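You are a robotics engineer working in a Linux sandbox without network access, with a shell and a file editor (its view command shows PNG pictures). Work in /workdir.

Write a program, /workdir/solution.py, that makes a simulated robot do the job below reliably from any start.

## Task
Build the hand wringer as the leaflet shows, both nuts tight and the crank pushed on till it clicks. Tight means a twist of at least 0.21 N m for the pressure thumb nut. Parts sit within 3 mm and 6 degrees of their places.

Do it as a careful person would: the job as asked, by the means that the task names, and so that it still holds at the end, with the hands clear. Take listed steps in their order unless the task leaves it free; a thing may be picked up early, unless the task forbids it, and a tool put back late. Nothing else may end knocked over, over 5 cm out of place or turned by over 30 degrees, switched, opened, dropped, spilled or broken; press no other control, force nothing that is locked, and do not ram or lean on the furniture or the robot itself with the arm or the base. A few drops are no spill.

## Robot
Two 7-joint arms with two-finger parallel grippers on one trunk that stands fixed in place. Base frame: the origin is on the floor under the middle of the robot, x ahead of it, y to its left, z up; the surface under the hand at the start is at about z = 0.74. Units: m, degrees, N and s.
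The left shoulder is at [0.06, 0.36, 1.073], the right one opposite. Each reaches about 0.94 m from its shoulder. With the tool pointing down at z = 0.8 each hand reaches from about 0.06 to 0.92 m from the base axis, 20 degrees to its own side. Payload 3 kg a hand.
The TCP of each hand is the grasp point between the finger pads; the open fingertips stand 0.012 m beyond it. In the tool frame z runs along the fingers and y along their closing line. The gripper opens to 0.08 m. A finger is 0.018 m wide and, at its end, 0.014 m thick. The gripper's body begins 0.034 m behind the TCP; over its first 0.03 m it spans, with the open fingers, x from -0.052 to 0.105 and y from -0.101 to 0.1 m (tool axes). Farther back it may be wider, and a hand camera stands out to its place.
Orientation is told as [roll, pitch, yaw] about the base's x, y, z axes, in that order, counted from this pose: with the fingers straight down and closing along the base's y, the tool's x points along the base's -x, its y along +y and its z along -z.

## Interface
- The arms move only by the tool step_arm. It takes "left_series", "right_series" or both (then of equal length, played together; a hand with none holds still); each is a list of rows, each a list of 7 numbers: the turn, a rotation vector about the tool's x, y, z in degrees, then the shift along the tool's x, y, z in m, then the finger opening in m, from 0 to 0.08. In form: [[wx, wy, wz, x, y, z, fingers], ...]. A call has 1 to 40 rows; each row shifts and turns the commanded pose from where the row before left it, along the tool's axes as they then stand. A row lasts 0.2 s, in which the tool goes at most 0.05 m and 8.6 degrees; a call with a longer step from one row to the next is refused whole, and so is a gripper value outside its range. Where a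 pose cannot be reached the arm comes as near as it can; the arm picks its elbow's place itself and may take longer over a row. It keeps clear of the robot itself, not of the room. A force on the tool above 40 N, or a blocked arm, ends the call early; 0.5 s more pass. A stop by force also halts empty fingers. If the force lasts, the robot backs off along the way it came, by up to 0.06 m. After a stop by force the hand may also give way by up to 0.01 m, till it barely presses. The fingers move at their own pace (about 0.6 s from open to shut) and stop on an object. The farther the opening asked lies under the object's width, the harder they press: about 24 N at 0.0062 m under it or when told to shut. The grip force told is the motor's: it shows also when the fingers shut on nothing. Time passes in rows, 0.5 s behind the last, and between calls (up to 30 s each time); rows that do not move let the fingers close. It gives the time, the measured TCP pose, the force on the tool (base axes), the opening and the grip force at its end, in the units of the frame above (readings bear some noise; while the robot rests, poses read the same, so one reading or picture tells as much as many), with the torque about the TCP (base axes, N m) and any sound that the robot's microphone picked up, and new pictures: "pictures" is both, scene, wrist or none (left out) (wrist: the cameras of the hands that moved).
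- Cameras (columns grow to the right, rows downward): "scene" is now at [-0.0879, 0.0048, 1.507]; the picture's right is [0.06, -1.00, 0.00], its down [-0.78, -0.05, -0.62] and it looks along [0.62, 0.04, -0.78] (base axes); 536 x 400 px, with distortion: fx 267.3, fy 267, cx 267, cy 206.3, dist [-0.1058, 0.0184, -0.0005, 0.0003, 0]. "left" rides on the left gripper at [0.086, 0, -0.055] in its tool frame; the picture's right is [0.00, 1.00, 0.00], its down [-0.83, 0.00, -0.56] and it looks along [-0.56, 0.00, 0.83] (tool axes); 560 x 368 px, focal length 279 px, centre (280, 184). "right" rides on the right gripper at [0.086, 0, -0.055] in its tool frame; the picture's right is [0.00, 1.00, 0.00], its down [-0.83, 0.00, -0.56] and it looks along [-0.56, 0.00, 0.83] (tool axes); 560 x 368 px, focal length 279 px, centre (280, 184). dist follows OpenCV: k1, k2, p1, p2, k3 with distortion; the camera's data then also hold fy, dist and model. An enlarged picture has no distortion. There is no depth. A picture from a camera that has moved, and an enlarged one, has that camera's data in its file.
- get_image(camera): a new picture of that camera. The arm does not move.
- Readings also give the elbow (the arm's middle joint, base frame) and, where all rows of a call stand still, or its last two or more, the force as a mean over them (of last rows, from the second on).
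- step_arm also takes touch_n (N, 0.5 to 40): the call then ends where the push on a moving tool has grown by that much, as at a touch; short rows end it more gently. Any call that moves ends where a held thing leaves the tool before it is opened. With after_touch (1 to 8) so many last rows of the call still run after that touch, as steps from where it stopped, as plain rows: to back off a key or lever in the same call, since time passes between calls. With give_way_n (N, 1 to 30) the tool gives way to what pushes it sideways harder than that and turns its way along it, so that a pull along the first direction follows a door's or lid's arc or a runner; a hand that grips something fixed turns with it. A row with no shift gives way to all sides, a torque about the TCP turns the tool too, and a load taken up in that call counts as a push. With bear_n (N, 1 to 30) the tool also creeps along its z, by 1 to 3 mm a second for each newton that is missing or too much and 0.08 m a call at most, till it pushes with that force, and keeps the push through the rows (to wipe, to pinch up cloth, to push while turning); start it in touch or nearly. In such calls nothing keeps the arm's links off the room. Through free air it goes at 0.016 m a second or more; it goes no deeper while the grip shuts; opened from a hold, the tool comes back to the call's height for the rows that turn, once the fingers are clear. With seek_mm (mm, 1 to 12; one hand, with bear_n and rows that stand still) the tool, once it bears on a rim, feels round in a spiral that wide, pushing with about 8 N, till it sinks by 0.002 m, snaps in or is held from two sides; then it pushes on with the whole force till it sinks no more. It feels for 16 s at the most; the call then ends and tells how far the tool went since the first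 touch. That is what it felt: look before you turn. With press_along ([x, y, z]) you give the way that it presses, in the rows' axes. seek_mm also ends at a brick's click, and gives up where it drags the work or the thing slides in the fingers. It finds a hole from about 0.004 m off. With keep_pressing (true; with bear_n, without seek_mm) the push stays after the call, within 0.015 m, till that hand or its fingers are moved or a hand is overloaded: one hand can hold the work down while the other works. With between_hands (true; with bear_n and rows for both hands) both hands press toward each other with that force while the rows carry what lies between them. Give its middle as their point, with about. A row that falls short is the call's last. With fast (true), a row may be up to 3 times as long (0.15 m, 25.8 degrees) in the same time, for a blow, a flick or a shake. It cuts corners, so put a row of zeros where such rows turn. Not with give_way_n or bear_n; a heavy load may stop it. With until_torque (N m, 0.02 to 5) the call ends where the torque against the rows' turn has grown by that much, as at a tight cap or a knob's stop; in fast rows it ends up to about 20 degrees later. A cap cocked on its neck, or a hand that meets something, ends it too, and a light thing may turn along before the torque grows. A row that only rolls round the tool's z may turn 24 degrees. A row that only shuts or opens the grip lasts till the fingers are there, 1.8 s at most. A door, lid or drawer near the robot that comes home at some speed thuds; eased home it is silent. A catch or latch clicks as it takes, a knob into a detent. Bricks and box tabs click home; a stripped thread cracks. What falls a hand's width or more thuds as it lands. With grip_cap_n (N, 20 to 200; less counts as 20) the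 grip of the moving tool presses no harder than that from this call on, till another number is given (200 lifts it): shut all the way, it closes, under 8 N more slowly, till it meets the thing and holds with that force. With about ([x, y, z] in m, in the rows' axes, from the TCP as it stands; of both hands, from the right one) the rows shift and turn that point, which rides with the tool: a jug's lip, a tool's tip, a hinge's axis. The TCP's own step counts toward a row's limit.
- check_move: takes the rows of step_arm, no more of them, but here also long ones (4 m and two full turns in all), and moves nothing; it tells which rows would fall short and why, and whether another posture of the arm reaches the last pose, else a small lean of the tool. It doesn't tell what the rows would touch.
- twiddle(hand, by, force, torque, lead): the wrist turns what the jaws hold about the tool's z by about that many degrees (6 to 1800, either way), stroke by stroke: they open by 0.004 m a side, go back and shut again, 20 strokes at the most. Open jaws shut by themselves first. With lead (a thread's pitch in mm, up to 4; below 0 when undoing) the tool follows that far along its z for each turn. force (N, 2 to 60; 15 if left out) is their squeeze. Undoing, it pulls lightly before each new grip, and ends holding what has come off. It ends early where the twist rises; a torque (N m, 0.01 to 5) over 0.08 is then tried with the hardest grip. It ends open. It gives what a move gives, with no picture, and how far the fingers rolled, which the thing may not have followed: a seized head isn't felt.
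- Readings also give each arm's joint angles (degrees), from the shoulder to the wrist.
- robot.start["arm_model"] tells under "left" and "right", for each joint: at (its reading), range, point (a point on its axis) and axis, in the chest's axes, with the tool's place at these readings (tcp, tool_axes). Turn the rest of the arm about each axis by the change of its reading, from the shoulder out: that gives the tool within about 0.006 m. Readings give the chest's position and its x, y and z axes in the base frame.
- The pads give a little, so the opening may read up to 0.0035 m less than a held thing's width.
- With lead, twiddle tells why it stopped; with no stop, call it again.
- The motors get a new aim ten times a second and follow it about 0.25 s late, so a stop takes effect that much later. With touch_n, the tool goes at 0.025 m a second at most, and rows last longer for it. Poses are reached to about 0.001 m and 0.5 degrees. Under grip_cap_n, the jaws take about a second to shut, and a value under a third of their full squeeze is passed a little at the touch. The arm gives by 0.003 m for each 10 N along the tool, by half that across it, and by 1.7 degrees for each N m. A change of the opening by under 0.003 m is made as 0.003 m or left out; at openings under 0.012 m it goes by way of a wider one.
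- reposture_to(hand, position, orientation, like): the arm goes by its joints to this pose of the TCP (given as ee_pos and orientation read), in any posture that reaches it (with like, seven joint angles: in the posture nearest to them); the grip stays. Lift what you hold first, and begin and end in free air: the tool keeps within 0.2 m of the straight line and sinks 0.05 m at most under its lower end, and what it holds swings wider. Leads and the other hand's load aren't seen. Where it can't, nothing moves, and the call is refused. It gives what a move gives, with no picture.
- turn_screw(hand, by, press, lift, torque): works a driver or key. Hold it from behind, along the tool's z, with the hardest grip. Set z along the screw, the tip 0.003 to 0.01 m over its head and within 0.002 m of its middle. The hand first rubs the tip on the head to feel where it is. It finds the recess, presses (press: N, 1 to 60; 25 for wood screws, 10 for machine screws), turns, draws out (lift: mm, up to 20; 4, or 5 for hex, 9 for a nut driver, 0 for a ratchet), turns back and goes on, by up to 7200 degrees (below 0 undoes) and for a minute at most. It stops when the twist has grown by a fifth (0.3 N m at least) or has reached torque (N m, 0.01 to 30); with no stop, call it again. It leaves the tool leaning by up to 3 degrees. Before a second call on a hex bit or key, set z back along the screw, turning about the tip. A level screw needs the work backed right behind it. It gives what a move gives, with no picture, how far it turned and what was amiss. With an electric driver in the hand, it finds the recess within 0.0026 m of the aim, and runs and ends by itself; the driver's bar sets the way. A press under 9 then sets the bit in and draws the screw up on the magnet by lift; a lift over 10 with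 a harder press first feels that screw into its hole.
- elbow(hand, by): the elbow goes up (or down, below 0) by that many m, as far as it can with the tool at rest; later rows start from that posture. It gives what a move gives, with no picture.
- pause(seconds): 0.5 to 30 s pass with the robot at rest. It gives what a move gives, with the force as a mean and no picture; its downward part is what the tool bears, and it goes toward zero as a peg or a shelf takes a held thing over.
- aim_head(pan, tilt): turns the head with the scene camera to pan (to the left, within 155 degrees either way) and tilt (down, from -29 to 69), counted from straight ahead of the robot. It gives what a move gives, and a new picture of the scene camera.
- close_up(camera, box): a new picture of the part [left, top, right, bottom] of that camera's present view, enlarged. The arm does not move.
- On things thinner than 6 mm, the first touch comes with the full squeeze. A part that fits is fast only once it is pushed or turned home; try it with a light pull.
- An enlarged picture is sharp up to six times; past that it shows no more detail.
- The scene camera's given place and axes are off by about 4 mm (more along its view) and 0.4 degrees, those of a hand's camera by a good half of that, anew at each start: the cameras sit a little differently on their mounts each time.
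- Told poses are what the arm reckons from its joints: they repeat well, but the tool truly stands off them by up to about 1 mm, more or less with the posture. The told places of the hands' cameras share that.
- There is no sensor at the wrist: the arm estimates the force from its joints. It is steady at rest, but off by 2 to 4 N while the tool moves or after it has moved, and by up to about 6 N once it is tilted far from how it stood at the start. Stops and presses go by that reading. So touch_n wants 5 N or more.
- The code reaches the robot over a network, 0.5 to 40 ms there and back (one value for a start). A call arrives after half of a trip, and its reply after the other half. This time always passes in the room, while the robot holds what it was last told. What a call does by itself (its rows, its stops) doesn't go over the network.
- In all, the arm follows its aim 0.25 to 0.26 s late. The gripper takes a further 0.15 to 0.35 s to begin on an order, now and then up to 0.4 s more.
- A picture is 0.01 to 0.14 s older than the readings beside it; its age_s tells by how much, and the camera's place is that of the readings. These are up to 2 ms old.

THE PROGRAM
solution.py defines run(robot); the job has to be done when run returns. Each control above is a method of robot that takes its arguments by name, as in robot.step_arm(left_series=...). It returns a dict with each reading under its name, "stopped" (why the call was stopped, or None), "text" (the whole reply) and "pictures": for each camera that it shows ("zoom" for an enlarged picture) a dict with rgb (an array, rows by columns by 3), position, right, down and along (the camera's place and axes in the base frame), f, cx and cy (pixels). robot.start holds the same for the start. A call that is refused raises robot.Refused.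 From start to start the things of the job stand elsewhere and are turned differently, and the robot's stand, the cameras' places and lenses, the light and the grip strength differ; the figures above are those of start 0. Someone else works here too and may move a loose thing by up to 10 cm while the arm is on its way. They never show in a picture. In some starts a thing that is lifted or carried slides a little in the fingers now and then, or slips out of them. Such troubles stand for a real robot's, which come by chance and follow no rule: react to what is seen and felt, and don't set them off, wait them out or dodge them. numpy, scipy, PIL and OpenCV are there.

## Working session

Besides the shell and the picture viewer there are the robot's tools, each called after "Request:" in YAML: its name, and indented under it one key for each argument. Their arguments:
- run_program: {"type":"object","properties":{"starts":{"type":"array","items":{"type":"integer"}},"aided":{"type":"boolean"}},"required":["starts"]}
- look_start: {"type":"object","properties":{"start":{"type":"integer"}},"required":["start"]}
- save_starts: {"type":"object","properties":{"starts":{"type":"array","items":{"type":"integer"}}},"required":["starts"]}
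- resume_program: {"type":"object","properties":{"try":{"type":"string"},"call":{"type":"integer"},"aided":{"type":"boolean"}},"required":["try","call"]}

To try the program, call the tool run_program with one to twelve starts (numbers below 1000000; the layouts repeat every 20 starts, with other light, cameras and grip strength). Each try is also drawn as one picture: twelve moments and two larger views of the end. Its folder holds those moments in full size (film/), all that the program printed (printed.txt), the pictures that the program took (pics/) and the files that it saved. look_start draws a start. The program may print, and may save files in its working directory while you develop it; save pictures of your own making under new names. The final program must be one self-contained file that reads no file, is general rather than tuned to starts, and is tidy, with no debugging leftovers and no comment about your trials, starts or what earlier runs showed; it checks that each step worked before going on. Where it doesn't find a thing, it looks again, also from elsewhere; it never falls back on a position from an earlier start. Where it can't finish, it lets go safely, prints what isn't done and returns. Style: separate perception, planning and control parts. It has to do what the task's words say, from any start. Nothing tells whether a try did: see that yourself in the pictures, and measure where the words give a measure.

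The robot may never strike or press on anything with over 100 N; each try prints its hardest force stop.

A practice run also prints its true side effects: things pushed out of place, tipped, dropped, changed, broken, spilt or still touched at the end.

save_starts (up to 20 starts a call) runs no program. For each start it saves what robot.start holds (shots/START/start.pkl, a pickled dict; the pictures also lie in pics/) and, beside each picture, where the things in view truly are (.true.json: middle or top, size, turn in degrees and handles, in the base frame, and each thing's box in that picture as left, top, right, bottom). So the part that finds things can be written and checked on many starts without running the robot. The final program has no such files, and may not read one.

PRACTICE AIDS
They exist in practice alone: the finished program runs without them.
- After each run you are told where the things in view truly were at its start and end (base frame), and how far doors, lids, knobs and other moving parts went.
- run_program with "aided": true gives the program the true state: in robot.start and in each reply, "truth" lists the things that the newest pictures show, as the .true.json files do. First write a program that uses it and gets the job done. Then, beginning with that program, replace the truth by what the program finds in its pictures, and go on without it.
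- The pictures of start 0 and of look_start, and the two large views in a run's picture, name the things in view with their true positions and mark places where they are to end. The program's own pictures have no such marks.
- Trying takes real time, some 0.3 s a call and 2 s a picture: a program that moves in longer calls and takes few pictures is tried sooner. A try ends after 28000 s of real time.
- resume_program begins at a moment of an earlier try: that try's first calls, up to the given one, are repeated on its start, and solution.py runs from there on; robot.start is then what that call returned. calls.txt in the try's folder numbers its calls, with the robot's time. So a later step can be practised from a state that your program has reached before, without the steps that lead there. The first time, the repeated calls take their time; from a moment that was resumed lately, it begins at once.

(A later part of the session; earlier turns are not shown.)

```bash
cd /workdir; cat src/50_control.py src/70_job.py
```

```text
# ---------------------------------------------------------------- control

class Trouble(Exception):
    """A step did not work; the message says which."""


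class Impasse(Trouble):
    """A trouble that another attempt would not mend."""


class Arms:
    """The two arms with their grippers and cameras."""

    def __init__(self, robot):
        self.robot, self.reading, self.sounds = robot, robot.start, ""
        self.opening = dict.fromkeys(HANDS, WIDE_OPEN)
        self.mount, self.tint = {}, {}
        for hand in HANDS:
            picture = robot.start["pictures"][hand]
            camera = shift(picture["position"])
            camera[:3, :3] = Rotation.from_matrix(np.c_[picture["right"], picture["down"], picture["along"]]).as_matrix()
            self.mount[hand] = inverse(self.pose(hand)) @ camera
            self.tint[hand] = wood_tint(picture["rgb"].astype(np.float32))

    def pose(self, hand):
        pose = shift(self.reading[hand + "_ee_pos"])
        pose[:3, :3] = Rotation.from_euler("xyz", self.reading[hand + "_orientation"], degrees=True).as_matrix()
        return pose @ DOWN

    def width(self, hand):
        return self.reading[hand + "_width"]

    def force(self, hand):
        return np.array(self.reading[hand + "_wrist_force"])

    def note(self, reading):
        self.reading = reading
        self.sounds += "".join(line for line in reading["text"].splitlines() if "heard" in line)
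        return reading["stopped"]

    def heard_click(self):
        return "snap" in self.sounds or "click" in self.sounds

    def rows(self, hand, poses):
        moves = [inverse(before) @ after for before, after in zip([self.pose(hand), *poses], poses)]
        return [[*np.degrees(difference(move, np.eye(4))[3:]).tolist(), *move[:3, 3].tolist(), self.opening[hand]]
                for move in moves]

    def follow(self, paths, **options):
        """Plays a path of poses for each hand named; returns why it stopped early, or None."""
        length = max(map(len, paths.values()))
        series = {hand: self.rows(hand, path + path[-1:] * (length - len(path))) for hand, path in paths.items()}
        for first in range(0, length, 40):
            batch = {hand + "_series": rows[first:first + 40] for hand, rows in series.items()}
            try:
                if self.note(self.robot.step_arm(**batch, **options)):
                    return self.reading["stopped"]
            except self.robot.Refused as refusal:
                raise Trouble(f"a move was refused: {refusal}") from None
        return None

    def can_follow(self, hand, poses):
        try:
            reply = self.robot.check_move(**{hand + "_series": self.rows(hand, thinned(np.array(poses), 40))})
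        except self.robot.Refused:
            return False
        return "fall short" not in reply["text"]

    def reposture(self, hand, tool):
        """Goes to the pose by the joints, in a posture like the one at the start."""
        orientation = Rotation.from_matrix((tool @ DOWN)[:3, :3]).as_euler("xyz", degrees=True)
        try:
            self.note(self.robot.reposture_to(hand=hand, position=tool[:3, 3].tolist(), orientation=orientation.tolist(),
                                              like=list(self.robot.start[hand + "_joint angles"])))
        except self.robot.Refused as refusal:
            raise Trouble(f"the {hand} arm cannot get back: {refusal}") from None

    def grip(self, hand, opening):
        self.opening[hand] = opening
        self.follow({hand: [self.pose(hand)] * 2})

    def roll(self, hand, degrees):
        """Turns the tool about its own axis."""
        self.follow({hand: [self.pose(hand) @ turn(Z, degrees * share) for share in steps(0, 1, 20 / (abs(degrees) + 1))[1:]]})

    def screw(self, hand, degrees, squeeze, torque):
        """Turns the nut between the jaws and unwinds the open hand; returns whether the torque was reached."""
        model, before = self.robot.start["arm_model"][hand], self.reading[hand + "_joint angles"][-1]
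        lead = float(np.copysign(THREAD_PITCH, degrees))
        stop = self.note(self.robot.twiddle(hand=hand, by=degrees, force=squeeze, torque=torque, lead=lead))
        self.grip(hand, NUT_OPENING)
        sense = np.sign(np.dot(model["axis"][-1], model["tool_axes"][2]))
        self.roll(hand, sense * (before - self.reading[hand + "_joint angles"][-1]))
        return "torque" in (stop or "")

    def wring(self, hand):
        """One stroke with the hardest grip; returns how far the jaws were heaved by the nut's corners slipping past."""
        self.roll(hand, -30)
        self.grip(hand, 0.0)
        widths = [self.width(hand)]
        for _ in range(9):
            self.roll(hand, 7)
            widths.append(self.width(hand))
        self.grip(hand, NUT_OPENING)
        self.roll(hand, -33)
        return np.ptp(widths)

    def as_view(self, hand, picture):
        tool, lens = self.pose(hand), (picture["f"], picture["cx"], picture["cy"])
        blinds = [solid.placed(tool) for solid in fingers(self.width(hand))]
        return View(picture["rgb"], lens, tool @ self.mount[hand], blinds, self.tint[hand])

    def picture(self, hand):
        self.follow({hand: [self.pose(hand)]}, pictures="wrist")
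        return self.reading["pictures"][hand]

    def view(self, hand):
        return self.as_view(hand, self.picture(hand))

    def close_view(self, hand, wide, points, margin):
        """An enlarged picture of where the points show in the wide view."""
        pixels = np.clip(wide.project(points), 0, wide.extent)
        span = np.ptp(pixels, axis=0) + 2 * margin * wide.pixels_per_metre(points.mean(0))
        size = wide.extent * np.clip(np.max(span / wide.extent), 0.25, 1)
        corner = np.clip((pixels.min(0) + pixels.max(0) - size) / 2, 0, wide.extent - size)
        window = np.round(np.r_[corner, corner + size]).astype(int).tolist()
        return self.as_view(hand, self.robot.close_up(camera=hand, box=window)["pictures"]["zoom"])

    def mosaic(self, hand):
        """The whole view at twice the detail, pieced together from four enlarged pictures."""
        plain = self.picture(hand)
        height, width = (size // 2 for size in plain["rgb"].shape[:2])

        def tile(left, top):
            rgb = self.robot.close_up(camera=hand, box=[left, top, left + width, top + height])["pictures"]["zoom"]["rgb"]
            rgb = cv2.resize(rgb, (2 * width, 2 * height))
            return rgb * (plain["rgb"][top:top + height, left:left + width].mean((0, 1)) / rgb.mean((0, 1)))

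        rgb = np.vstack([np.hstack([tile(left, top) for left in (0, width)]) for top in (0, height)]).astype(np.float32)
        self.tint[hand] = wood_tint(rgb)
        return self.as_view(hand, {**plain, "rgb": rgb, **{key: 2 * plain[key] for key in ("f", "cx", "cy")}})


@dataclass(eq=False)
class Hold:
    """A thing in a hand. The tool's pose in the thing's frame was gripped at first and is grasp now."""
    hand: str
    thing: Thing
    gripped: np.ndarray
    grasp: np.ndarray
    width: float
    origin: np.ndarray

    def stance(self, tool):
        return Stance(self.hand, Grasp(self.grasp, self.width), tool, 0, 0)

    def load(self):
        return apply(inverse(self.grasp), self.thing.shape.points)

    def has_slid(self):
        return distance(self.grasp, self.gripped) > 9 * MM or angle(self.grasp, self.gripped) > 14


class Mover:
    """Moves the hands about the scene and keeps track of what they hold."""

    def __init__(self, arms, reach, scene):
        self.arms, self.reach, self.scene, self.hold = arms, reach, scene, None

    def obstacles(self):
        return obstacles_in(self.scene, self.hold and self.hold.thing)

    def path(self, hand, corners, pace=1.0):
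        ends = zip([self.arms.pose(hand), *corners], corners)
        return [pose for start, goal in ends for pose in self.reach[hand].line(start, goal, pace)]

    def can_visit(self, hand, goals):
        """Whether the arm can go to these poses in turn, each time over the things between them."""
        obstacles = self.obstacles()
        corners = [c for start, goal in zip([self.arms.pose(hand), *goals], goals) for c in obstacles.detour(start, goal)]
        self.park(other_hand(hand))
        return self.arms.can_follow(hand, self.path(hand, corners, 3))

    def play(self, paths, **options):
        stop, hold = self.arms.follow(paths, **options), self.hold
        if hold:
            hold.thing.pose = self.arms.pose(hold.hand) @ inverse(hold.grasp)
            if self.arms.width(hold.hand) < max(hold.width - 5 * MM, 0.4 * hold.width) or "left the tool" in (stop or ""):
                self.let_go(hold.width + 6 * MM)
                self.scene.lose(hold.thing)
                raise Trouble(f"the {hold.thing.shape.name} left the fingers")
        return stop

    def glide(self, hand, *corners, pace=1.0):
        """Straight moves through free air."""
        stop = self.play({hand: self.path(hand, corners, pace)})
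        if stop:
            raise Trouble(f"the {hand} arm was stopped: {stop}")

    def travel(self, hand, goal):
        """Goes up, over everything and down to the goal, with the other hand out of the way."""
        self.park(other_hand(hand))
        self.go(hand, goal)

    def go(self, hand, goal):
        load = self.hold.load() if self.hold and self.hold.hand == hand else None
        *corners, _ = self.obstacles().detour(self.arms.pose(hand), goal, load)
        if corners and np.linalg.norm((corners[-1] - goal)[:2, 3]) < MM:
            self.glide(hand, *corners)
            self.make_sure(hand, corners[-1])
            corners = []
        self.glide(hand, *corners, goal)
        self.make_sure(hand, goal)

    def make_sure(self, hand, goal):
        def arrived():
            return distance(self.arms.pose(hand), goal) < 6 * MM and angle(self.arms.pose(hand), goal) < 3

        if not arrived() and distance(self.arms.pose(hand), goal) < 0.03:
            self.glide(hand, goal, pace=0.5)
        if not arrived():
            raise Trouble(f"the {hand} arm fell short")

    def park(self, hand):
        if distance(self.arms.pose(hand), PARKED[hand]) > 0.03:
            try:
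                self.go(hand, PARKED[hand])
            except Trouble:
                if self.arms.pose(hand)[2, 3] < TABLE_Z + 0.2:
                    self.rise(hand, TABLE_Z + 0.22 - self.arms.pose(hand)[2, 3])
                self.arms.reposture(hand, PARKED[hand])

    def go_both(self, goals):
        obstacles = self.obstacles()
        stop = self.play({hand: self.path(hand, obstacles.detour(self.arms.pose(hand), goal)) for hand, goal in goals.items()})
        if stop:
            raise Trouble(f"the arms were stopped: {stop}")

    def creep(self, hand, goal, stride, touch=10, start=None):
        """Goes slowly along the line from start to the goal; returns whether something was touched on the way."""
        start = self.arms.pose(hand) if start is None else start
        way = difference(goal, start)
        count = int(max(distance(goal, start) / stride, angle(goal, start) / 2)) + 1
        return bool(self.play({hand: [nudged(start, way * (k + 1) / count) for k in range(count)]}, touch_n=touch))

    def push_till_click(self, hand, way, most):
        """Pushes along the way with at most that force, then eases off; returns whether a click was heard."""
        def advance(length):
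            self.play({hand: [shift(length * way) @ self.arms.pose(hand)]})
            return (resting - self.arms.force(hand)) @ way

        resting, force = self.arms.force(hand), 0.0
        for _ in range(20):
            if force < most and not self.arms.heard_click():
                force = advance(1.5 * MM)
        advance(-max(0.0, force) * 0.3 * MM)
        return self.arms.heard_click()

    def take(self, stance, thing):
        """Lowers the open hand round the thing and grips it."""
        hand, tool = stance.hand, stance.tool
        touched = self.creep(hand, backed_off(tool, 0.015), 5 * MM, start=backed_off(tool, 0.05))
        touched = touched or self.creep(hand, tool, 3 * MM, start=backed_off(tool, 0.015))
        if touched and distance(self.arms.pose(hand), tool) > 3 * MM:
            self.scene.bumps.append(tool)
            raise Trouble(f"the fingers met something on the way to the {thing.shape.name}")
        self.arms.grip(hand, 0.0)
        if abs(self.arms.width(hand) - stance.grasp.width + MM) > 3 * MM:
            self.arms.grip(hand, stance.opening)
            self.scene.mistakes.append(replace(thing))
            raise Trouble(f"the fingers did not close on the {thing.shape.name}")
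        miss = difference(inverse(tool) @ self.arms.pose(hand), np.eye(4))
        gripped = stance.grasp.pose @ nudged(np.eye(4), miss * [1, 0, 1, 0, 1, 0])
        self.hold = Hold(hand, thing, gripped, gripped, self.arms.width(hand), thing.pose)

    def shove(self, hand, start, end, thing):
        """Lowers the shut fingers behind the thing and pushes it along the table."""
        self.arms.opening[hand] = 0.0
        self.travel(hand, raised(start, 0.04))
        if self.creep(hand, start, 4 * MM) or self.creep(hand, end, 4 * MM, 12):
            self.scene.bumps.append(start)
        stroke = (self.arms.pose(hand) - start)[:3, 3] * [1, 1, 0]
        thing.pose = shift(0.85 * stroke) @ thing.pose
        self.glide(hand, shift(-0.15 * stroke) @ self.arms.pose(hand), pace=0.3)
        self.rise(hand, 0.05)

    def let_go(self, opening):
        hold, self.hold = self.hold, None
        self.arms.grip(hold.hand, opening)

    def rise(self, hand, length):
        self.glide(hand, backed_off(self.arms.pose(hand), length), pace=0.6)

    def lay_down(self, pose, opening):
        """Sets the held thing down by touch and lets go of it."""
        hand, tool = self.hold.hand, pose @ self.hold.grasp
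        self.travel(hand, raised(tool, 0.04))
        self.creep(hand, raised(tool, 8 * MM), 5 * MM, 8)
        if self.arms.pose(hand)[2, 3] < tool[2, 3] + 10 * MM:
            self.creep(hand, raised(tool, -1.5 * MM), 2 * MM, 7)
        if self.arms.pose(hand)[2, 3] > tool[2, 3] + 7 * MM:
            self.scene.ground.block(pose[:2, 3])
            raise Trouble(f"something lies where the {self.hold.thing.shape.name} was to be put down")
        self.let_go(opening)
        self.rise(hand, 0.04)


# ---------------------------------------------------------------- the job

ATTEMPTS = 14
NUT_TORQUE, LIGHT_SQUEEZE, HARD_SQUEEZE = 0.24, 15, 40
HANDLE_PUSH, HUB_PUSH = 15, 28
PRESSED, STOPS = -1.5 * MM, {CRANK: 4 * MM, NUT: 6 * MM}
# Offsets (mm) for the tries at a seat: in the plane of the fingers, and along their closing line.
SEARCH = (0, 0), (0, 0), (1.6, 0), (-1.6, 0), (0.9, 1.6), (-0.9, -1.6), (0.9, -1.6), (-0.9, 1.6), (3.2, 0), (-3.2, 0)


class Insertion:
    """Brings the held part into its seat. Depths tell how far it still has to go."""

    def __init__(self, lookout, seat, end):
< truncated lines 322-381 >
...s the caught part; a block that passes a roller's shoulder is kept a little outward."""
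        seat, stance = self.seat, self.hold.stance(self.tool_at(0))
        depth = STOPS.get(seat.shape) or Planner.release_height(seat, stance, self.mover.obstacles()) or PRESSED
        outward = 0.6 * MM * np.sign(seat.pose[0, 3]) * self.scene.bed.pose[:3, 0]
        return self.feed(depth, (4 if depth > 0.01 else 2) * MM, outward if seat.shape in (MIDDLE, UPPER) else None)

    def back_out(self):
        self.mover.glide(self.hand, self.straight_to(self.seat.lead + 0.02), pace=0.3)

    def enter(self):
        """Feeds the part in until its seat has caught it, and on to where it can be let go."""
        seat, lead = self.seat, self.seat.lead
        over_rods = 0 if seat.shape is CRANK else (TALL_ROD + 45) * MM - self.goal[2, 3]
        height = max(lead + 0.025, over_rods)
        self.mover.travel(self.hand, self.tool_at(height))
        if seat.shape is CRANK or not self.line_up():
            self.peek()
            self.mover.travel(self.hand, self.tool_at(height))
        for offsets in SEARCH:
            self.mover.glide(self.hand, self.tool_at(lead + 0.02), pace=0.5)
            self.line_up()
            across = self.tool_at(0)[:3, 1]
            aside = MM * np.array(offsets) @ [np.cross(self.way_out, across), across]
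            self.mover.glide(self.hand, *(shift(aside) @ self.tool_at(lead + gap) for gap in (0.012, 0.006)), pace=0.2)
            if self.feed(seat.catch, 2 * MM, aside) < MM and self.sink() < np.clip(lead / 3, 4.5 * MM, 0.01):
                return
            self.back_out()
        raise Trouble(f"the {seat.shape.name} does not go into its place")


class Builder:
    """Takes the leaflet's steps in their order and checks each."""

    def __init__(self, robot):
        self.arms, self.scene, self.planner = Arms(robot), Scene(), Planner(robot.start["chest position"])
        self.mover = Mover(self.arms, self.planner.reach, self.scene)
        self.lookout = Lookout(self.mover, self.planner)
        self.steps = make_steps()
        self.seats = [seat for step in self.steps for seat in step]
        self.fast = set()  # the seats of the nuts that are tight and of the crank once it has clicked

    def build(self):
        self.lookout.get_bearings()
        if self.scene.missing(self.scene.things):
            self.lookout.search()
        self.scene.bed.pose = self.planner.crank_end(self.seats, self.scene)
        for step in self.steps:
            self.complete(step)

    def is_done(self, seat):
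        return seat.part is not None and (seat.shape not in (NUT, CRANK) or seat in self.fast)

    def complete(self, step):
        trouble = Trouble(f"the {step[0].shape.name} could not be brought to its place")
        for _ in range(ATTEMPTS * len(step)):
            try:
                self.advance(step)
            except Impasse:
                raise
            except Trouble as error:
                trouble = error
                with contextlib.suppress(Trouble):
                    self.recover()
            if all(map(self.is_done, step)):
                return
        raise trouble

    def advance(self, step):
        """Does the next thing that the step needs."""
        scene, shape, strays = self.scene, step[0].shape, self.scene.strays()
        empty = [seat for seat in step if seat.part is None]
        if not empty:
            seat = next(seat for seat in step if not self.is_done(seat))
            return self.tighten(seat) if shape is NUT else self.push_home(seat)
        if scene.lost or not scene.loose(shape):
            return self.retrieve(scene.lost.pop() if scene.lost else Thing(shape, scene.bed.pose), empty)
        if strays and strays[0].shape is not shape:
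            return self.set_aside(strays[0])
        seat, thing, pick = self.planner.assign(empty, strays[:1] or scene.loose(shape), scene)
        self.lookout.inspect(thing, pick)
        bed, obstacles = scene.bed.pose, obstacles_in(scene, thing)
        way = self.first_feasible(self.planner.to_seat(thing.pose, seat, bed, obstacles))
        if way:
            return self.fit(thing, seat, *way)
        blocker = self.planner.blocker(thing, scene)
        if blocker:
            return self.set_aside(blocker)
        return self.relay(thing, self.planner.by_table(thing, seat, bed, scene.ground, obstacles))

    def retrieve(self, lost, seats):
        """Finds a lost thing again. If it was lost over one of the seats, it may have dropped in."""
        bed, seats = self.scene.bed, [seat for seat in seats if seat.shape is lost.shape]
        places = [bed.pose @ seat.pose for seat in seats]
        places += [raised(bed.pose @ seat.pose, seat.lead - 0.01) for seat in seats if seat.shape in BLOCKS]
        self.lookout.retrieve(lost, [place for place in places if np.linalg.norm((place - lost.pose)[:2, 3]) < 0.1])
        for seat, thing in itertools.product(seats, self.scene.loose(lost.shape)):
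            if seat.has_caught(inverse(bed.pose) @ thing.pose):
                self.install(thing, seat)
                return self.verify(seat)

    def first_feasible(self, ways):
        """The first of the ways that the arm itself says it can follow."""
        barred = []
        for _, pick, end in itertools.takewhile(lambda _: len(barred) < 20, ways):
            if not any(pick.resembles(stance) or end.resembles(stance) for stance in barred):
                if self.mover.can_visit(pick.hand, [pick.tool, end.tool]):
                    return pick, end
                barred.append(end if self.mover.can_visit(pick.hand, [pick.tool]) else pick)
        return None

    def reach_for(self, thing, pick):
        approach = inverse(thing.pose) @ pick.tool
        self.arms.opening[pick.hand] = pick.opening
        self.mover.travel(pick.hand, backed_off(pick.tool, 0.055))
        self.lookout.confirm(pick.hand, thing)
        self.mover.take(replace(pick, tool=thing.pose @ approach), thing)

    def pick_up(self, thing, pick):
        self.reach_for(thing, pick)
        self.mover.rise(pick.hand, 0.03)
        if pick.grasp.width > THIN_WALL:
            self.lookout.measure_hold(self.mover.hold)

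    def relay(self, thing, ways):
        """Lays the thing down elsewhere or, where no grasp can, pushes it there."""
        way = self.first_feasible(ways)
        if way:
            pick, end = way
            self.pick_up(thing, pick)
            return self.mover.lay_down(end.pose, end.opening)
        for hand, *stroke in itertools.islice(self.planner.shoves(thing, self.scene), 20):
            if self.mover.can_visit(hand, stroke):
                return self.mover.shove(hand, *stroke, thing)
        raise Trouble(f"no hand takes the {thing.shape.name} where it has to go")

    def set_aside(self, thing):
        self.lookout.inspect(thing)
        obstacles = obstacles_in(self.scene, thing)
        picks = list(self.planner.free_picks(thing.shape, thing.pose, obstacles))
        self.relay(thing, self.planner.to_open(thing, picks, self.scene.ground, obstacles))

    def fit(self, thing, seat, pick, end):
        self.pick_up(thing, pick)
        insertion, self.arms.sounds = Insertion(self.lookout, seat, end), ""
        insertion.enter()
        if seat.shape is CRANK and self.mover.push_till_click(end.hand, -insertion.way_out, HANDLE_PUSH):
            self.fast.add(seat)
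        self.mover.let_go(end.opening)
        self.install(thing, seat)
        self.mover.rise(end.hand, 0.05)
        self.verify(seat)

    def install(self, thing, seat):
        seat.part = thing
        self.scene.fix(thing)
        if seat.shape not in (CRANK, NUT):
            thing.pose = seat.shape.nearest_twin(self.scene.bed.pose @ seat.pose, thing.pose)

    def verify(self, seat):
        """Checks a stacked part. A roller is centred, so that its shoulders pass between the blocks."""
        if seat.shape in (CRANK, NUT):
            return
        offset = self.lookout.check(seat)
        for _ in range(4):
            if offset is None:
                break
            roller = next((other.part for other in self.seats[::-1] if other.shape in ROLLERS and other.part), None)
            if seat.is_propped(offset):
                high_end = seat.pose[0, 3] or offset[0] - 0.08 * offset[4]
                self.slide(roller, -1.3 * MM * np.sign(high_end))
            elif seat.shape in ROLLERS and abs(offset[0]) > 0.9 * MM and offset[2] < 10 * MM:
                self.slide(roller, -0.85 * offset[0])
            else:
                break
            offset = self.lookout.check(seat)
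        if offset is None or not seat.accepts(offset):
            self.give_up(seat, offset is not None)

    def give_up(self, seat, seen):
        """Counts the seat's part as loose again."""
        seat.part.fixed = False
        if not seen:
            self.scene.lose(seat.part)
        seat.part = None
        raise Trouble(f"the {seat.shape.name} does not sit in its place")

    def slide(self, roller, length):
        """Shifts a roller along the bed in its bearings."""
        obstacles = obstacles_in(self.scene, roller)
        picks = self.planner.picks(roller.shape, roller.pose, 30)
        way = self.first_feasible(self.planner.pairs(picks, picks, obstacles))
        if way:
            pick = way[0]
            self.reach_for(roller, pick)
            self.mover.hold = None
            goal = shift(length * self.scene.bed.pose[:3, 0]) @ self.arms.pose(pick.hand)
            for _ in range(3):
                short = (goal - self.arms.pose(pick.hand))[:3, 3] @ self.scene.bed.pose[:3, 0]
                if short * np.sign(length) > 0.25 * MM:
                    self.mover.play({pick.hand: [shift(short * self.scene.bed.pose[:3, 0]) @ self.arms.pose(pick.hand)]})
            self.arms.grip(pick.hand, pick.opening)
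            self.mover.rise(pick.hand, 0.05)

    def tighten(self, seat):
        """Turns the nut until it resists at the foot of its thread; that loosens the other one."""
        nut, obstacles = seat.part, obstacles_in(self.scene, seat.part)
        hand, tool = next(((hand, tool) for hand, tool in self.planner.at_nut(nut.pose, obstacles)[:8]
                           if self.mover.can_visit(hand, [tool])), (None, None))
        if hand is None:
            raise Trouble("no hand reaches the thumb nut")
        resists, heights = False, []
        for _ in range(8):
            self.arms.opening[hand] = NUT_OPENING
            self.mover.travel(hand, moved_to(tool, nut.pose[:3, 3] + 0.055 * Z))
            offset = self.lookout.measure_seated(seat, nut, self.lookout.look(hand, nut.points(), 0.02))
            offset = self.lookout.check(seat) if offset is None else offset
            if offset is None or np.linalg.norm(offset[:2]) > 3 * MM:
                self.give_up(seat, False)
            heights.append(offset[2])
            if resists and offset[2] < 3 * MM:
                self.fast = {seat} if heights[0] - heights[-1] > 1.5 * MM else self.fast | {seat}
                return
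            goal = moved_to(tool, (self.scene.bed.pose @ raised(seat.pose, offset[2] + 9 * MM))[:3, 3])
            self.mover.travel(hand, raised(goal, 0.04))
            self.mover.creep(hand, goal, 4 * MM)
            if resists:
                self.arms.screw(hand, -400, LIGHT_SQUEEZE, 1.0)
            resists = self.run_down(hand, offset[2] + resists * THREAD_PITCH * MM)
            self.mover.rise(hand, 0.035)
        raise Trouble("the thumb nut does not get tight")

    def run_down(self, hand, height):
        """Turns the nut in the jaws down from that height; returns whether it then withstands the hardest grip."""
        if height > 6 * MM:
            felt = self.arms.screw(hand, 900, LIGHT_SQUEEZE, NUT_TORQUE)
        else:
            felt = self.arms.screw(hand, 360 * min(5, max(0.0, height) / MM / THREAD_PITCH + 1), HARD_SQUEEZE, NUT_TORQUE)
        return all(self.arms.wring(hand) > (0.25 if felt else 0.45) * MM for _ in range(3))

    def push_home(self, seat):
        """Pushes the crank, which sits on its shaft, straight on with the fingertips."""
        stances = self.planner.at_hub(seat, self.scene.bed.pose, obstacles_in(self.scene, seat.part))
        stance = next((stance for stance in stances if self.mover.can_visit(stance.hand, [stance.tool])), None)
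        if stance is None:
            raise Trouble("no hand reaches the crank's hub")
        hand, way_out = stance.hand, self.scene.bed.pose[:3, :3] @ seat.way_out
        before = shift(seat.lead * way_out) @ stance.tool
        self.arms.opening[hand], self.arms.sounds = 0.0, ""
        self.mover.travel(hand, before)
        touched = self.mover.creep(hand, shift(-5 * MM * way_out) @ stance.tool, 2 * MM, 6)
        if touched and self.mover.push_till_click(hand, -way_out, HUB_PUSH):
            self.fast.add(seat)
        self.mover.glide(hand, before, pace=0.3)
        self.mover.rise(hand, 0.05)
        if not touched:
            self.give_up(seat, False)
        if seat not in self.fast:
            raise Trouble("the crank does not click")

    def put_back(self):
        """Lays the held thing down where it came from or, failing that, in the open."""
        hold, obstacles = self.mover.hold, self.mover.obstacles()
        shape, opening = hold.thing.shape, min(hold.width + 0.012, WIDE_OPEN)
        pick = hold.stance(self.arms.pose(hold.hand))
        ways = self.planner.to_open(replace(hold.thing, pose=hold.origin), [pick], self.scene.ground, obstacles)
        lay_low = apply(hold.origin, shape.points)[:, 2].min() < TABLE_Z + 0.016
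        fits = obstacles.clearance(hold.hand, hold.origin @ hold.grasp, opening) > 0
        poses = itertools.chain([hold.origin] * bool(lay_low and fits), (end.pose for _, _, end in ways), [hold.origin])
        for pose in itertools.islice(poses, 4):
            try:
                return self.mover.hold and self.mover.lay_down(pose, opening)
            except Trouble:
                continue
        if self.mover.hold:
            self.mover.let_go(opening)
            self.scene.lose(hold.thing)

    def recover(self):
        """Empties the hands and brings the arms back to their sides."""
        if self.mover.hold:
            self.put_back()
        for hand in sorted(HANDS, key=lambda hand: -distance(self.arms.pose(hand), PARKED[hand])):
            self.mover.park(hand)
            with contextlib.suppress(Trouble):
                self.arms.reposture(hand, PARKED[hand])


def run(robot):
    builder = Builder(robot)
    try:
        builder.build()
    except (Trouble, robot.Refused) as trouble:
        undone = ", ".join(seat.shape.name for seat in builder.seats if not builder.is_done(seat))
        print(f"Stopped: {trouble}. Not done: {undone}.")
    try:
        builder.recover()
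    except (Trouble, robot.Refused) as trouble:
        print(f"The hands could not be drawn clear: {trouble}.")
```

```bash
cd /workdir; cat src/60_looking.py; cat /tmp/t4.py /tmp/t6.py; cat dev/dbg.py
```

```text
# ---------------------------------------------------------------- looking

# Rounds of survey stations: the cameras' x, the left one's y, the right one's y, their height and slant.
SURVEYS = (((0.42, 0.3, -0.2, 1.22, 12), (0.5, 0.3, -0.2, 1.22, 33)),
           ((0.3, 0.45, -0.05, 1.18, 28), (0.3, 0.1, -0.4, 1.18, 28)),
           ((0.52, 0.45, -0.05, 1.16, 5), (0.52, 0.12, -0.38, 1.16, 5)))
SEEN, FEW_EDGES = 0.45, 60


@dataclass(eq=False)
class Sight:
    """An enlarged and a wide view from one pose of the tool."""
    tool: np.ndarray
    close: View
    wide: View


class Lookout:
    """Moves the hand cameras about and keeps the scene up to date."""

    def __init__(self, mover, planner):
        self.mover, self.planner, self.arms, self.scene = mover, planner, mover.arms, mover.scene
        self.rounds = itertools.cycle(SURVEYS)

    def survey(self):
        """Pictures of the whole table as pairs of hand and view, each time from other places."""
        views = []
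        self.arms.opening = dict.fromkeys(HANDS, WIDE_OPEN)
        for x, *sides, height, slant in next(self.rounds):
            self.mover.go_both({hand: viewing_pose([x, y, height], 0, slant) for hand, y in zip(HANDS, sides)})
            views += [(hand, self.arms.mosaic(hand)) for hand in HANDS]
        return views

    def get_bearings(self):
        """Finds the bed, calibrates both cameras on it and then finds the parts."""
        for _ in SURVEYS:
            pictures = self.survey()
            if self.scene.find_workplace([view for _, view in pictures]):
                break
        else:
            raise Trouble("the bed was not found")
        corrections = {hand: self.calibrate(hand) for hand in HANDS}
        for hand, view in pictures:
            view.remount(corrections[hand])
        views = [view for _, view in pictures]
        self.scene.ground = Ground(views)
        self.scene.update(views)

    def go_and_look(self, thing, hands, slant, like=None, apart_from=()):
        """Takes a camera to a good view of the thing and looks; returns None if none gets there."""
        options = self.planner.viewpoints(thing, self.scene.cover(thing), self.mover.obstacles(), hands, slant, like)
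        options = sorted(itertools.islice(options, 40 if apart_from else 8),
                         key=lambda option: -min([70] + [angle(option[1], pose) for pose in apart_from]))
        for hand, tool in options[:8]:
            if self.mover.can_visit(hand, [tool]):
                self.arms.opening[hand] = WIDE_OPEN
                self.mover.travel(hand, tool)
                return self.look(hand, thing.points(), 0.022)
        return None

    def look(self, hand, points, margin):
        wide = self.arms.view(hand)
        return Sight(self.arms.pose(hand), self.arms.close_view(hand, wide, points, margin), wide)

    def calibrate(self, hand):
        """Corrects the camera's mount from three different views of the bed; returns the correction."""
        sights = []
        for slant in (35, 15, 35, 25, 25):
            sight = self.go_and_look(self.scene.bed, [hand], slant, apart_from=[sight.tool for sight in sights])
            sights += [sight] if sight and self.find_bed([sight.wide], 6) else []
            result = len(sights) > 2 and hand_eye([sight.wide for sight in sights], standing(self.scene.bed.pose))
            if result:
                correction, self.scene.bed.pose = result
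                self.arms.mount[hand] = self.arms.mount[hand] @ correction
                return correction
        raise Trouble(f"the {hand} camera's pictures of the bed do not agree")

    def find_bed(self, views, spread=2.0):
        """Fits the bed anew, searching the last view if it has been moved; returns whether it was seen."""
        bed = self.scene.bed
        parts = solids_of(thing for thing in self.scene.assembly() if thing is not bed)
        start = standing(bed.pose)
        fit = track(views[::-1], BED, start, (spread, spread, spread / 2.5), (0.15, 0.15, 1), others=parts)
        if fit.count < FEW_EDGES:
            return False
        if fit.support < SEEN:
            poses = [turned(start, Z, yaw) for yaw in range(-45, 46, 3)]
            shifts = grid(steps(-0.12, 0.12, 4 * MM), steps(-0.12, 0.12, 4 * MM), [0])
            for _, pose in scan(views[-1], BED, poses, shifts, 4 * MM, 0.5)[:3]:
                cover = [solid.placed(pose @ inverse(bed.pose)) for solid in parts]
                moved = track(views[-1:], BED, pose, (3, 3, 1), (0.15, 0.15, 1.5), others=cover)
                if moved.count > 2 * FEW_EDGES and moved.support > max(fit.support, SEEN + 0.15):
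                    fit = moved
        if fit.support >= SEEN:
            self.scene.move_bed(fit.pose)
        return fit.support >= SEEN

    def search(self):
        views = [view for _, view in self.survey()]
        self.scene.update(views)
        return views

    def retrieve(self, lost, places):
        """Looks for a lost thing all over the table, then closely at the places given and wherever it may show."""
        scene, shape = self.scene, lost.shape
        for hunches in (1, 1, 3, 2, 3):
            views = self.search()
            for thing in scene.loose(shape):
                if thing.quality < SURE and not self.examine(thing):
                    scene.things.remove(thing)
            guesses = [Thing(shape, place) for place in places] + scene.runners_up(shape)
            for guess in guesses + scene.hunches(views, lost)[:hunches]:
                if shape in scene.missing(scene.things) and self.examine(guess):
                    scene.things.append(guess)
            if shape not in scene.missing(scene.things):
                return
        raise Impasse(f"the {shape.name} was not found")

    def look_closely(self, thing, pick):
        """What shows where the thing is thought to be, and the last sight; doubt calls for a second view."""
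        sights, found = [], replace(thing, quality=0.0)
        for slant in (32, 45, 30):
            hands, visited = [pick.hand] if pick and slant == 32 else HANDS, [sight.tool for sight in sights]
            sight = self.go_and_look(thing, hands, slant, pick and pick.tool, visited)
            if sight:
                sights.append(sight)
                found = recognise([sight.close for sight in sights], found if found.quality > CLEAR else thing,
                                  self.scene.ground, self.scene.cover(thing))
                plain = found.quality > SURE - 0.05 and levelled(found.shape, found.pose) is not None
                if plain or found.quality < PLAUSIBLE or len(sights) > 1:
                    break
        return found, sights[-1] if sights else None

    def examine(self, thing, pick=None):
        """Measures a loose thing from close by, following it if it has been moved; returns whether it was found."""
        shape, scene, others = thing.shape, self.scene, self.scene.besides(thing)
        for _ in range(3 if thing.quality > SURE else 2):
            found, sight = self.look_closely(thing, pick)
            if sight is None:
                break
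            if found.quality > CLEAR + min(0.2, scene.doubt(found) / 2):
                if found.shape is not shape:
                    scene.mistakes.append(replace(thing))
                thing.shape, thing.pose, thing.quality = found.shape, found.pose, found.quality
                return True
            nearby = pick_out(sightings([sight.wide], shape, 1, scene.ground, others), {shape: 1}, others)
            nearby = [other for other in nearby if other.quality - scene.doubt(other) > CLEAR]
            nearby += [guess for guess in scene.hunches([sight.wide], thing) if distance(guess.pose, thing.pose) < 0.07]
            scene.mistakes.append(replace(thing))
            if not nearby or distance(nearby[0].pose, thing.pose) < 8 * MM:
                break
            thing.pose, pick = nearby[0].pose, None
        return False

    def inspect(self, thing, pick=None):
        shape = thing.shape
        if not self.examine(thing, pick):
            self.scene.lose(thing)
            raise Trouble(f"the {shape.name} is not where it was seen")
        if thing.shape is not shape:
            raise Trouble(f"a {thing.shape.name} was taken for a {shape.name}")

    def confirm(self, hand, thing):
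        """A last look at the thing from just above it."""
        close = self.look(hand, thing.points(), 0.012).close
        tilt = 0.3 if levelled(thing.shape, thing.pose) is not None else 2
        fit = track([close], thing.shape, thing.pose, (2, 2, 2 * tilt), (tilt, tilt, 2.5), others=self.scene.cover(thing))
        if fit.support < SEEN:
            raise Trouble(f"the {thing.shape.name} is no longer under the hand")
        thing.pose = fit.pose

    def measure_hold(self, hold, sight=None):
        """Finds how the thing sits between the fingers."""
        sight = sight or self.look(hold.hand, hold.thing.points(), 0.012)
        shape = SQUEEZED.get(hold.thing.shape, hold.thing.shape)
        tool, pitch = sight.tool, 8 if shape.size < 0.1 else 3
        fit = track([sight.close], shape, tool @ inverse(hold.grasp), (4, 1.3, 4), (0.5, pitch, 0.5), tool)
        if fit.support < SEEN + 0.15:
            wider = track([sight.wide], shape, tool @ inverse(hold.grasp), (10, 1.3, 10), (1, 3 * pitch, 1), tool)
            wider = track([sight.close], shape, wider.pose, (2, 1.3, 2), (1, 3, 1), tool)
            fit = wider if wider.support > fit.support + 0.08 else fit
        if fit.support < SEEN:
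            raise Trouble(f"the {shape.name} does not show between the fingers")
        hold.thing.pose = tempered(sight.close, shape, fit.pose, tool @ inverse(hold.gripped), tool[:3, 1])
        hold.grasp = inverse(hold.thing.pose) @ tool

    def measure_seated(self, seat, thing, sight):
        """Fits the thing near its seat; returns its offset along and about the bed's axes, or None."""
        self.find_bed([sight.close, sight.wide])
        bed, cover = self.scene.bed.pose, self.scene.cover(thing)
        ideal = seat.shape.nearest_twin(bed @ seat.pose, thing.pose)
        frame = moved_to(bed, ideal[:3, 3])
        starts = [frame @ perch @ inverse(frame) @ ideal for perch in seat.perches()]
        fits = [track([sight.close], seat.shape, start, (1.2, 1.2, 3), (1, 1, 1), bed, cover) for start in starts]
        fit = max(fits, key=lambda fit: fit.support + 0.08 * (fit is fits[0]))
        if fit.support < SEEN:
            return None
        thing.pose = fit.pose if seat.shape is TRAY else over(ideal, fit.pose, sight.close.eye)
        return difference(inverse(bed) @ thing.pose, inverse(bed) @ ideal)

    def check(self, seat):
        """The part's offset from its seat, or None if it is not there; bad news is checked from other places."""
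        thing, hand = seat.part, min(HANDS, key=lambda hand: distance(self.arms.pose(hand), seat.part.pose))
        visited, like, results = [], self.arms.pose(hand), []
        for slant in (55, 40, 30, 60, 45):
            sight = self.go_and_look(thing, HANDS if visited else [hand], slant, like, visited)
            offset = sight and self.measure_seated(seat, thing, sight)
            if offset is not None:
                results.append((offset, thing.pose))
                if seat.accepts(offset):
                    return offset
            if len(results) > 2:
                break
            visited.append(sight.tool if sight else like)
        offset, thing.pose = min(results, key=lambda result: np.linalg.norm(result[0][:3]), default=(None, thing.pose))
        return offset


exec(open('/workdir/dev/st.py').read())
sc,seats,P=load_state(sys.argv[1],sys.argv[2]); sh={'l':LOWER,'c':CRANK}[sys.argv[3]]
t=sc.loose(sh)[0]; print(t.pose, 'tumbles',sh.tumbles(t.pose)); ob=obstacles_in(sc,t); print('bed',sc.bed.pose[:3,3],heading(sc.bed.pose[:3,0]))
print([ (o.shape.name[:8], (o.pose[:3,3]*1e3).round()) for o in sc.things if distance(o.pose,t.pose)<.25])
seat=[s for s in seats if s.shape is sh and s.part is None][0]
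ins=P.insertions(seat,sc.bed.pose); print('insertions',len(ins))
picks=P.picks(sh,t.pose,62); print('picks',len(picks))
fp=list(P.free_picks(sh,t.pose,ob)); print('free',len(fp))
for p in fp[:400:max(1,len(fp)//25)]: print(' ',p.hand,f'w {p.grasp.width:.3f} lean {lean_of(p.tool):.0f} yaw {P.reach[p.hand].wrist(p.tool)[0]:.0f} cost {p.cost:.1f} crowd {p.crowding:.1f}',p.grasp.pose[:3,2])
spots=P.free_spots(sc.ground,ob,(t.pose[:3,3]+sc.bed.pose[:3,3]+[.45,0,0])/3,30); print('spots',np.array(spots)[:12].round(2).tolist())
print('blocker',P.blocker(t,sc))
t0=time.time()
for w in itertools.islice(P.by_table(t,seat,sc.bed.pose,sc.ground,ob),5): print('way',w[0],w[1].hand,lean_of(w[1].tool),lean_of(w[2].tool),w[2].pose[:3,3],sh.tumbles(w[2].pose))
print(time.time()-t0)
t0=time.time()
for h,a,b in itertools.islice(P.shoves(t,sc),4): print('shove',h,a[:3,3],b[:3,3],lean_of(a),P.reach[h].wrist(a)[0])
print(time.time()-t0)
exec(open('/workdir/dev/st.py').read())
scene,seats,self=load_state(sys.argv[1],sys.argv[2]); sh={'l':LOWER,'c':CRANK}[sys.argv[3]]
thing=scene.loose(sh)[0]; L=[t for t in scene.things if t.shape is LEAFLET][0]; print(L.pose[:3,3],heading(L.pose[:3,0]))
obstacles, around, points = obstacles_in(scene, thing), obstacles_in(scene), thinned(thing.points(), 200)
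foot = np.r_[points[:, :2].mean(0), points[:, 2].min()]
upper = points[points[:, 2] > foot[2] + 6 * MM]
for course in range(0,360,30):
    way=apply(turn(Z, course), X)
    gaps = [obstacles.tree.query(upper + length * way)[0].min() for length in steps(0, SHOVE, 0.01)]
    start = foot + (np.min((points - foot) @ way) - 0.024) * way + 0.019 * Z
    best=max((min(around.clearance(h,tool_pose(start,y,p),0),0.02),h,y,p) for h in HANDS for y in range(0,360,30) for p in (0,-20,20,-40,40) if self.reach[h].strain(tool_pose(start,y,p))<np.inf)
    print(course,(np.array(gaps)*1e3).round(),scene.ground.table[scene.ground.cells(points + 2 * SHOVE * way)].mean(),best)
im=np.dstack([scene.ground.table*80]*3).astype(np.uint8); im[scene.ground.cells(obstacles.points[obstacles.points[:,2]<0.78])]=(255,0,0); im[scene.ground.cells(points)]=(0,255,0)
cv2.imwrite(f'/tmp/k{sys.argv[3]}.png',cv2.resize(im[::-1,::-1],None,fx=2,fy=2,interpolation=0))

# ======== DEBUG
import pickle, time, traceback, sys
np.set_printoptions(precision=2, suppress=True, linewidth=200)
def mmdeg(d): return np.r_[d[:3]*1e3, np.degrees(d[3:])]
_LOG = open('log.txt', 'w', buffering=1); _N = [0]; _B = [None]; _CALLS=[0]
def log(*a): print(f'[{_CALLS[0]} t{_B[0].arms.reading["time"]:.0f} c{time.process_time():.0f}]', *a, file=_LOG)
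def _pack(v): return dict(png=cv2.imencode('.webp', np.clip(v.rgb, 0, 255).astype(np.uint8), [cv2.IMWRITE_WEBP_QUALITY, 95])[1], lens=(v.f, *(v.centre + .5)), camera=v.camera, blinds=[(s.pose, s.half) for s in v.blinds], tint=v.tint)
def _sol(ss): return [(s.pose, s.half, s.round) for s in ss]
def keep(name, views, **extra):
    _N[0] += 1
    pickle.dump(dict(views=[_pack(v) for v in views], **extra), open(f'k{_N[0]:03d}_{name}.pkl', 'wb'))
    return f'k{_N[0]:03d}'
def short(shape): return shape.name.split()[0][:3] + shape.name.split()[-1][:2]
_track = track
_LAST = [None]
def track(views, shape, pose, shifts_mm, turns_degrees, frame=np.eye(4), others=()):
    fit = _track(views, shape, pose, shifts_mm, turns_degrees, frame, others)
    who = sys._getframe(1).f_code.co_name
    if who not in ('measure_seated', 'recognise', '<listcomp>'):
        k = keep(who + '_' + short(shape), views, shape=shape.name, prior=pose, pose=fit.pose, spreads=(shifts_mm, turns_degrees), frame=frame, others=_sol(others))
        log(' ', k, who, short(shape), f's={fit.support:.2f} n={fit.count}', mmdeg(difference(inverse(frame) @ fit.pose, inverse(frame) @ pose)))
    elif who == 'measure_seated' and (_LAST[0] is None or fit.support > _LAST[0].support): _LAST[0] = fit
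    return fit
_recognise = recognise
def recognise(views, thing, ground, others):
    r = _recognise(views, thing, ground, others)
    k = keep('recognise_' + short(thing.shape), views, shape=r.shape.name, prior=thing.pose, pose=r.pose, others=_sol(others), was=thing.shape.name)
    log(' ', k, 'recognise', len(views), short(thing.shape), '->', short(r.shape), f'q={r.quality:.2f}', r.pose[:3, 3] * 1e3, 'd', mmdeg(difference(r.pose, r.shape.nearest_twin(thing.pose, r.pose))), 'flat' if levelled(r.shape, r.pose) is not None else 'LEAN')
    return r
def wrap(cls, name, before=None, after=None):
    f = getattr(cls, name)
    def g(self, *a, **k):
        if before: before(self, *a, **k)
        try: r = f(self, *a, **k)
        except Trouble as e:
            if not getattr(e, 'told', 0): e.told = 1; log('TROUBLE in', name, ':', e)
            raise
        if after: after(self, r, *a, **k)
        return r
    setattr(cls, name, g)
def _ms(self, r, seat, thing, sight):
    k = keep('seated_' + short(seat.shape), [sight.close], shape=seat.shape.name, prior=self.scene.bed.pose @ seat.pose, pose=thing.pose, others=_sol(self.scene.cover(thing)), bed=self.scene.bed.pose)
    log(' ', k, 'SEATED', short(seat.shape), f'end {np.sign(seat.pose[0, 3]):.0f} s={_LAST[0].support:.2f}', None if r is None else mmdeg(r)); _LAST[0] = None
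wrap(Lookout, 'measure_seated', after=_ms)
wrap(Lookout, 'calibrate', after=lambda s, r, h: log('mount', h, mmdeg(difference(r, np.eye(4))), 'bed', s.scene.bed.pose[:3, 3] * 1e3, round(heading(s.scene.bed.pose[:3, 0]), 2)))
def _upd(s, r, views):
    k = keep('survey', views, things=[(t.shape.name, t.pose, t.quality, t.fixed) for t in s.things])
    log(k, 'stock', ' '.join(f'{short(t.shape)}:{t.quality:.2f}' for t in s.things if not t.fixed), 'missing', [short(x) for x in s.missing(s.things)])
wrap(Scene, 'update', after=_upd)
def _way(s, r, ways):
    if not r: return log('NOWAY', sys._getframe(2).f_code.co_name)
    p, e = r; R = s.planner.reach[p.hand]
    log('WAY', sys._getframe(2).f_code.co_name, p.hand, 'pick', p.tool[:3, 3], f'yaw {R.wrist(p.tool)[0]:.0f} lean {lean_of(p.tool):.0f} open {p.opening:.3f} w {p.grasp.width:.3f} cost {p.cost:.1f}', 'end', e.tool[:3, 3], f'yaw {R.wrist(e.tool)[0]:.0f} lean {lean_of(e.tool):.0f} open {e.opening:.3f} cost {e.cost:.1f}')
wrap(Builder, 'first_feasible', after=_way)
wrap(Builder, 'slide', before=lambda s, r, l: log('SLIDE', short(r.shape), round(l * 1e3, 2)))
wrap(Mover, 'shove', before=lambda s, h, a, b, t: log('SHOVE', short(t.shape), h, a[:3, 3] * 1e3, b[:3, 3] * 1e3, round(lean_of(a))))
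wrap(Builder, 'set_aside', before=lambda s, t: log('ASIDE', short(t.shape)))
wrap(Insertion, 'back_out', before=lambda s: log('MISS', short(s.seat.shape), f'depth {s.depth * 1e3:.1f} lead {s.seat.lead * 1e3:.0f}'))
wrap(Insertion, 'feed', after=lambda s, r, d, *a: log('  feed', short(s.seat.shape), round(r * 1e3, 1), f'to {d * 1e3:.1f} at {s.depth * 1e3:.1f}', 'off', mmdeg(difference(inverse(s.scene.bed.pose) @ s.arms.pose(s.hand), inverse(s.scene.bed.pose) @ s.tool_at(s.depth)))))
wrap(Mover, 'push_till_click', after=lambda s, r, h, w, m: log('CLICK' if r else 'NOCLICK', m, s.arms.force(h), apply(inverse(s.scene.bed.pose), s.arms.pose(h)[:3, 3]) * 1e3))
wrap(Lookout, 'measure_hold', after=lambda s, r, h, *a: log('    held', mmdeg(difference(inverse(h.grasp), inverse(h.gripped)))))
wrap(Builder, 'retrieve', before=lambda s, l, e: log('RETRIEVE', short(l.shape), l.pose[:3, 3] * 1e3))
wrap(Lookout, 'examine', after=lambda s, r, t, *a: r or log('NOTTHERE', short(t.shape), t.pose[:3, 3] * 1e3))
wrap(Builder, 'advance'); wrap(Builder, 'recover', before=lambda s: log('recover', s.mover.hold and short(s.mover.hold.thing.shape)))
wrap(Mover, 'lay_down'); wrap(Lookout, 'get_bearings')
def _wrist(s, hand):
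    m = s.robot.start['arm_model'][hand]; q = s.reading[hand + '_joint angles']; T = np.eye(4)
    for i in range(5): T = T @ shift(m['point'][i]) @ turn(unit(np.array(m['axis'][i])), q[i] - m['at'][i]) @ shift(-np.array(m['point'][i]))
    return (apply(T, np.array(m['point'][5])) + s.robot.start['chest position'] - wrist_centre(hand, s.pose(hand))) * 1e3
wrap(Arms, 'grip', after=lambda s, r, h, o: lean_of(s.pose(h)) > 18 and log('  wrist', h, round(lean_of(s.pose(h))), _wrist(s, h).round(), s.reading[h + '_joint angles']))
wrap(Mover, 'take', after=lambda s, r, st, t: log('  grip force', s.arms.reading[st.hand + '_finger_force'], 'w', s.arms.width(st.hand)))
def _creep(s, r, hand, goal, *a, **k): log('  creep', 'TOUCH' if r else 'free', mmdeg(difference(s.arms.pose(hand), goal)), 'F', np.array(s.arms.reading[hand + '_wrist_force']), 'w', s.arms.width(hand))
wrap(Mover, 'creep', after=_creep)
def _fol(s, r, paths, **k):
    if r and 'touch_n' not in k: log('  STOP', r)
    for line in s.reading['text'].splitlines():
        if 'heard' in line or 'short' in line: log('  TEXT', line[:200])
wrap(Arms, 'follow', after=_fol)
wrap(Arms, 'can_follow', after=lambda s, r, h, p: r or log('  cannot follow', h, p[-1][:3, 3]))
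_TW = []
def _noted(s, r, reading):
    if 'fingers rolled' in reading: log('SCREW', reading['stopped'], reading.get('fingers rolled'), reading.get('strokes'), [l for l in reading['text'].splitlines() if 'heard' in l])
wrap(Arms, 'note', after=_noted)
wrap(Arms, 'roll', after=lambda s, r, h, d: _TW.append(s.reading[h + '_torque'][2]))
wrap(Arms, 'wring', before=lambda s, h: _TW.clear(), after=lambda s, r, h: log('WRING', round(r * 1e3, 2), 'T', np.array(_TW), s.pose(h)[:3, 3] * 1e3))
class _Count:
    def __init__(self, robot): self._r = robot; self.start = robot.start; self.Refused = robot.Refused
    def __getattr__(self, n):
        f = getattr(self._r, n)
        def g(**k):
            _CALLS[0] += 1
            if _B[0] and _B[0].arms.reading['time'] > LIMIT: raise RuntimeError('dev time limit')
            return f(**k)
        return g
_init = Builder.__init__
def _newinit(self, robot): _init(self, robot); _B[0] = self
Builder.__init__ = _newinit
def _state(b):
    return dict(things=[(t.shape.name, t.pose, t.quality, t.fixed) for t in b.scene.things], mount=b.arms.mount, tint=b.arms.tint, opening=dict(b.arms.opening),
                ground=(b.scene.ground.table, b.scene.ground.bare.astype(np.float16), _sol(b.scene.ground.boards)), tight=[s in b.fast for s in b.seats], parts=[s.part and b.scene.things.index(s.part) for s in b.seats])
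def _save(b, *a): pickle.dump(_state(b), open(f'state{_CALLS[0]:04d}.pkl', 'wb'))
wrap(Builder, 'advance', before=_save)
UPTO, LIMIT = 99, 2100
_steps = make_steps
def make_steps(): return _steps()[:UPTO]
_run = run
def run(robot):
    try: _run(_Count(robot))
    except Exception: log(traceback.format_exc()); print(traceback.format_exc()[-600:])
    import resource; log('END'); print('cpu', round(time.process_time()), 'MB', resource.getrusage(0).ru_maxrss // 1024, 'misses', sum('MISS' in l for l in open('log.txt')), 'troubles', sum('TROUBLE' in l for l in open('log.txt')))
```

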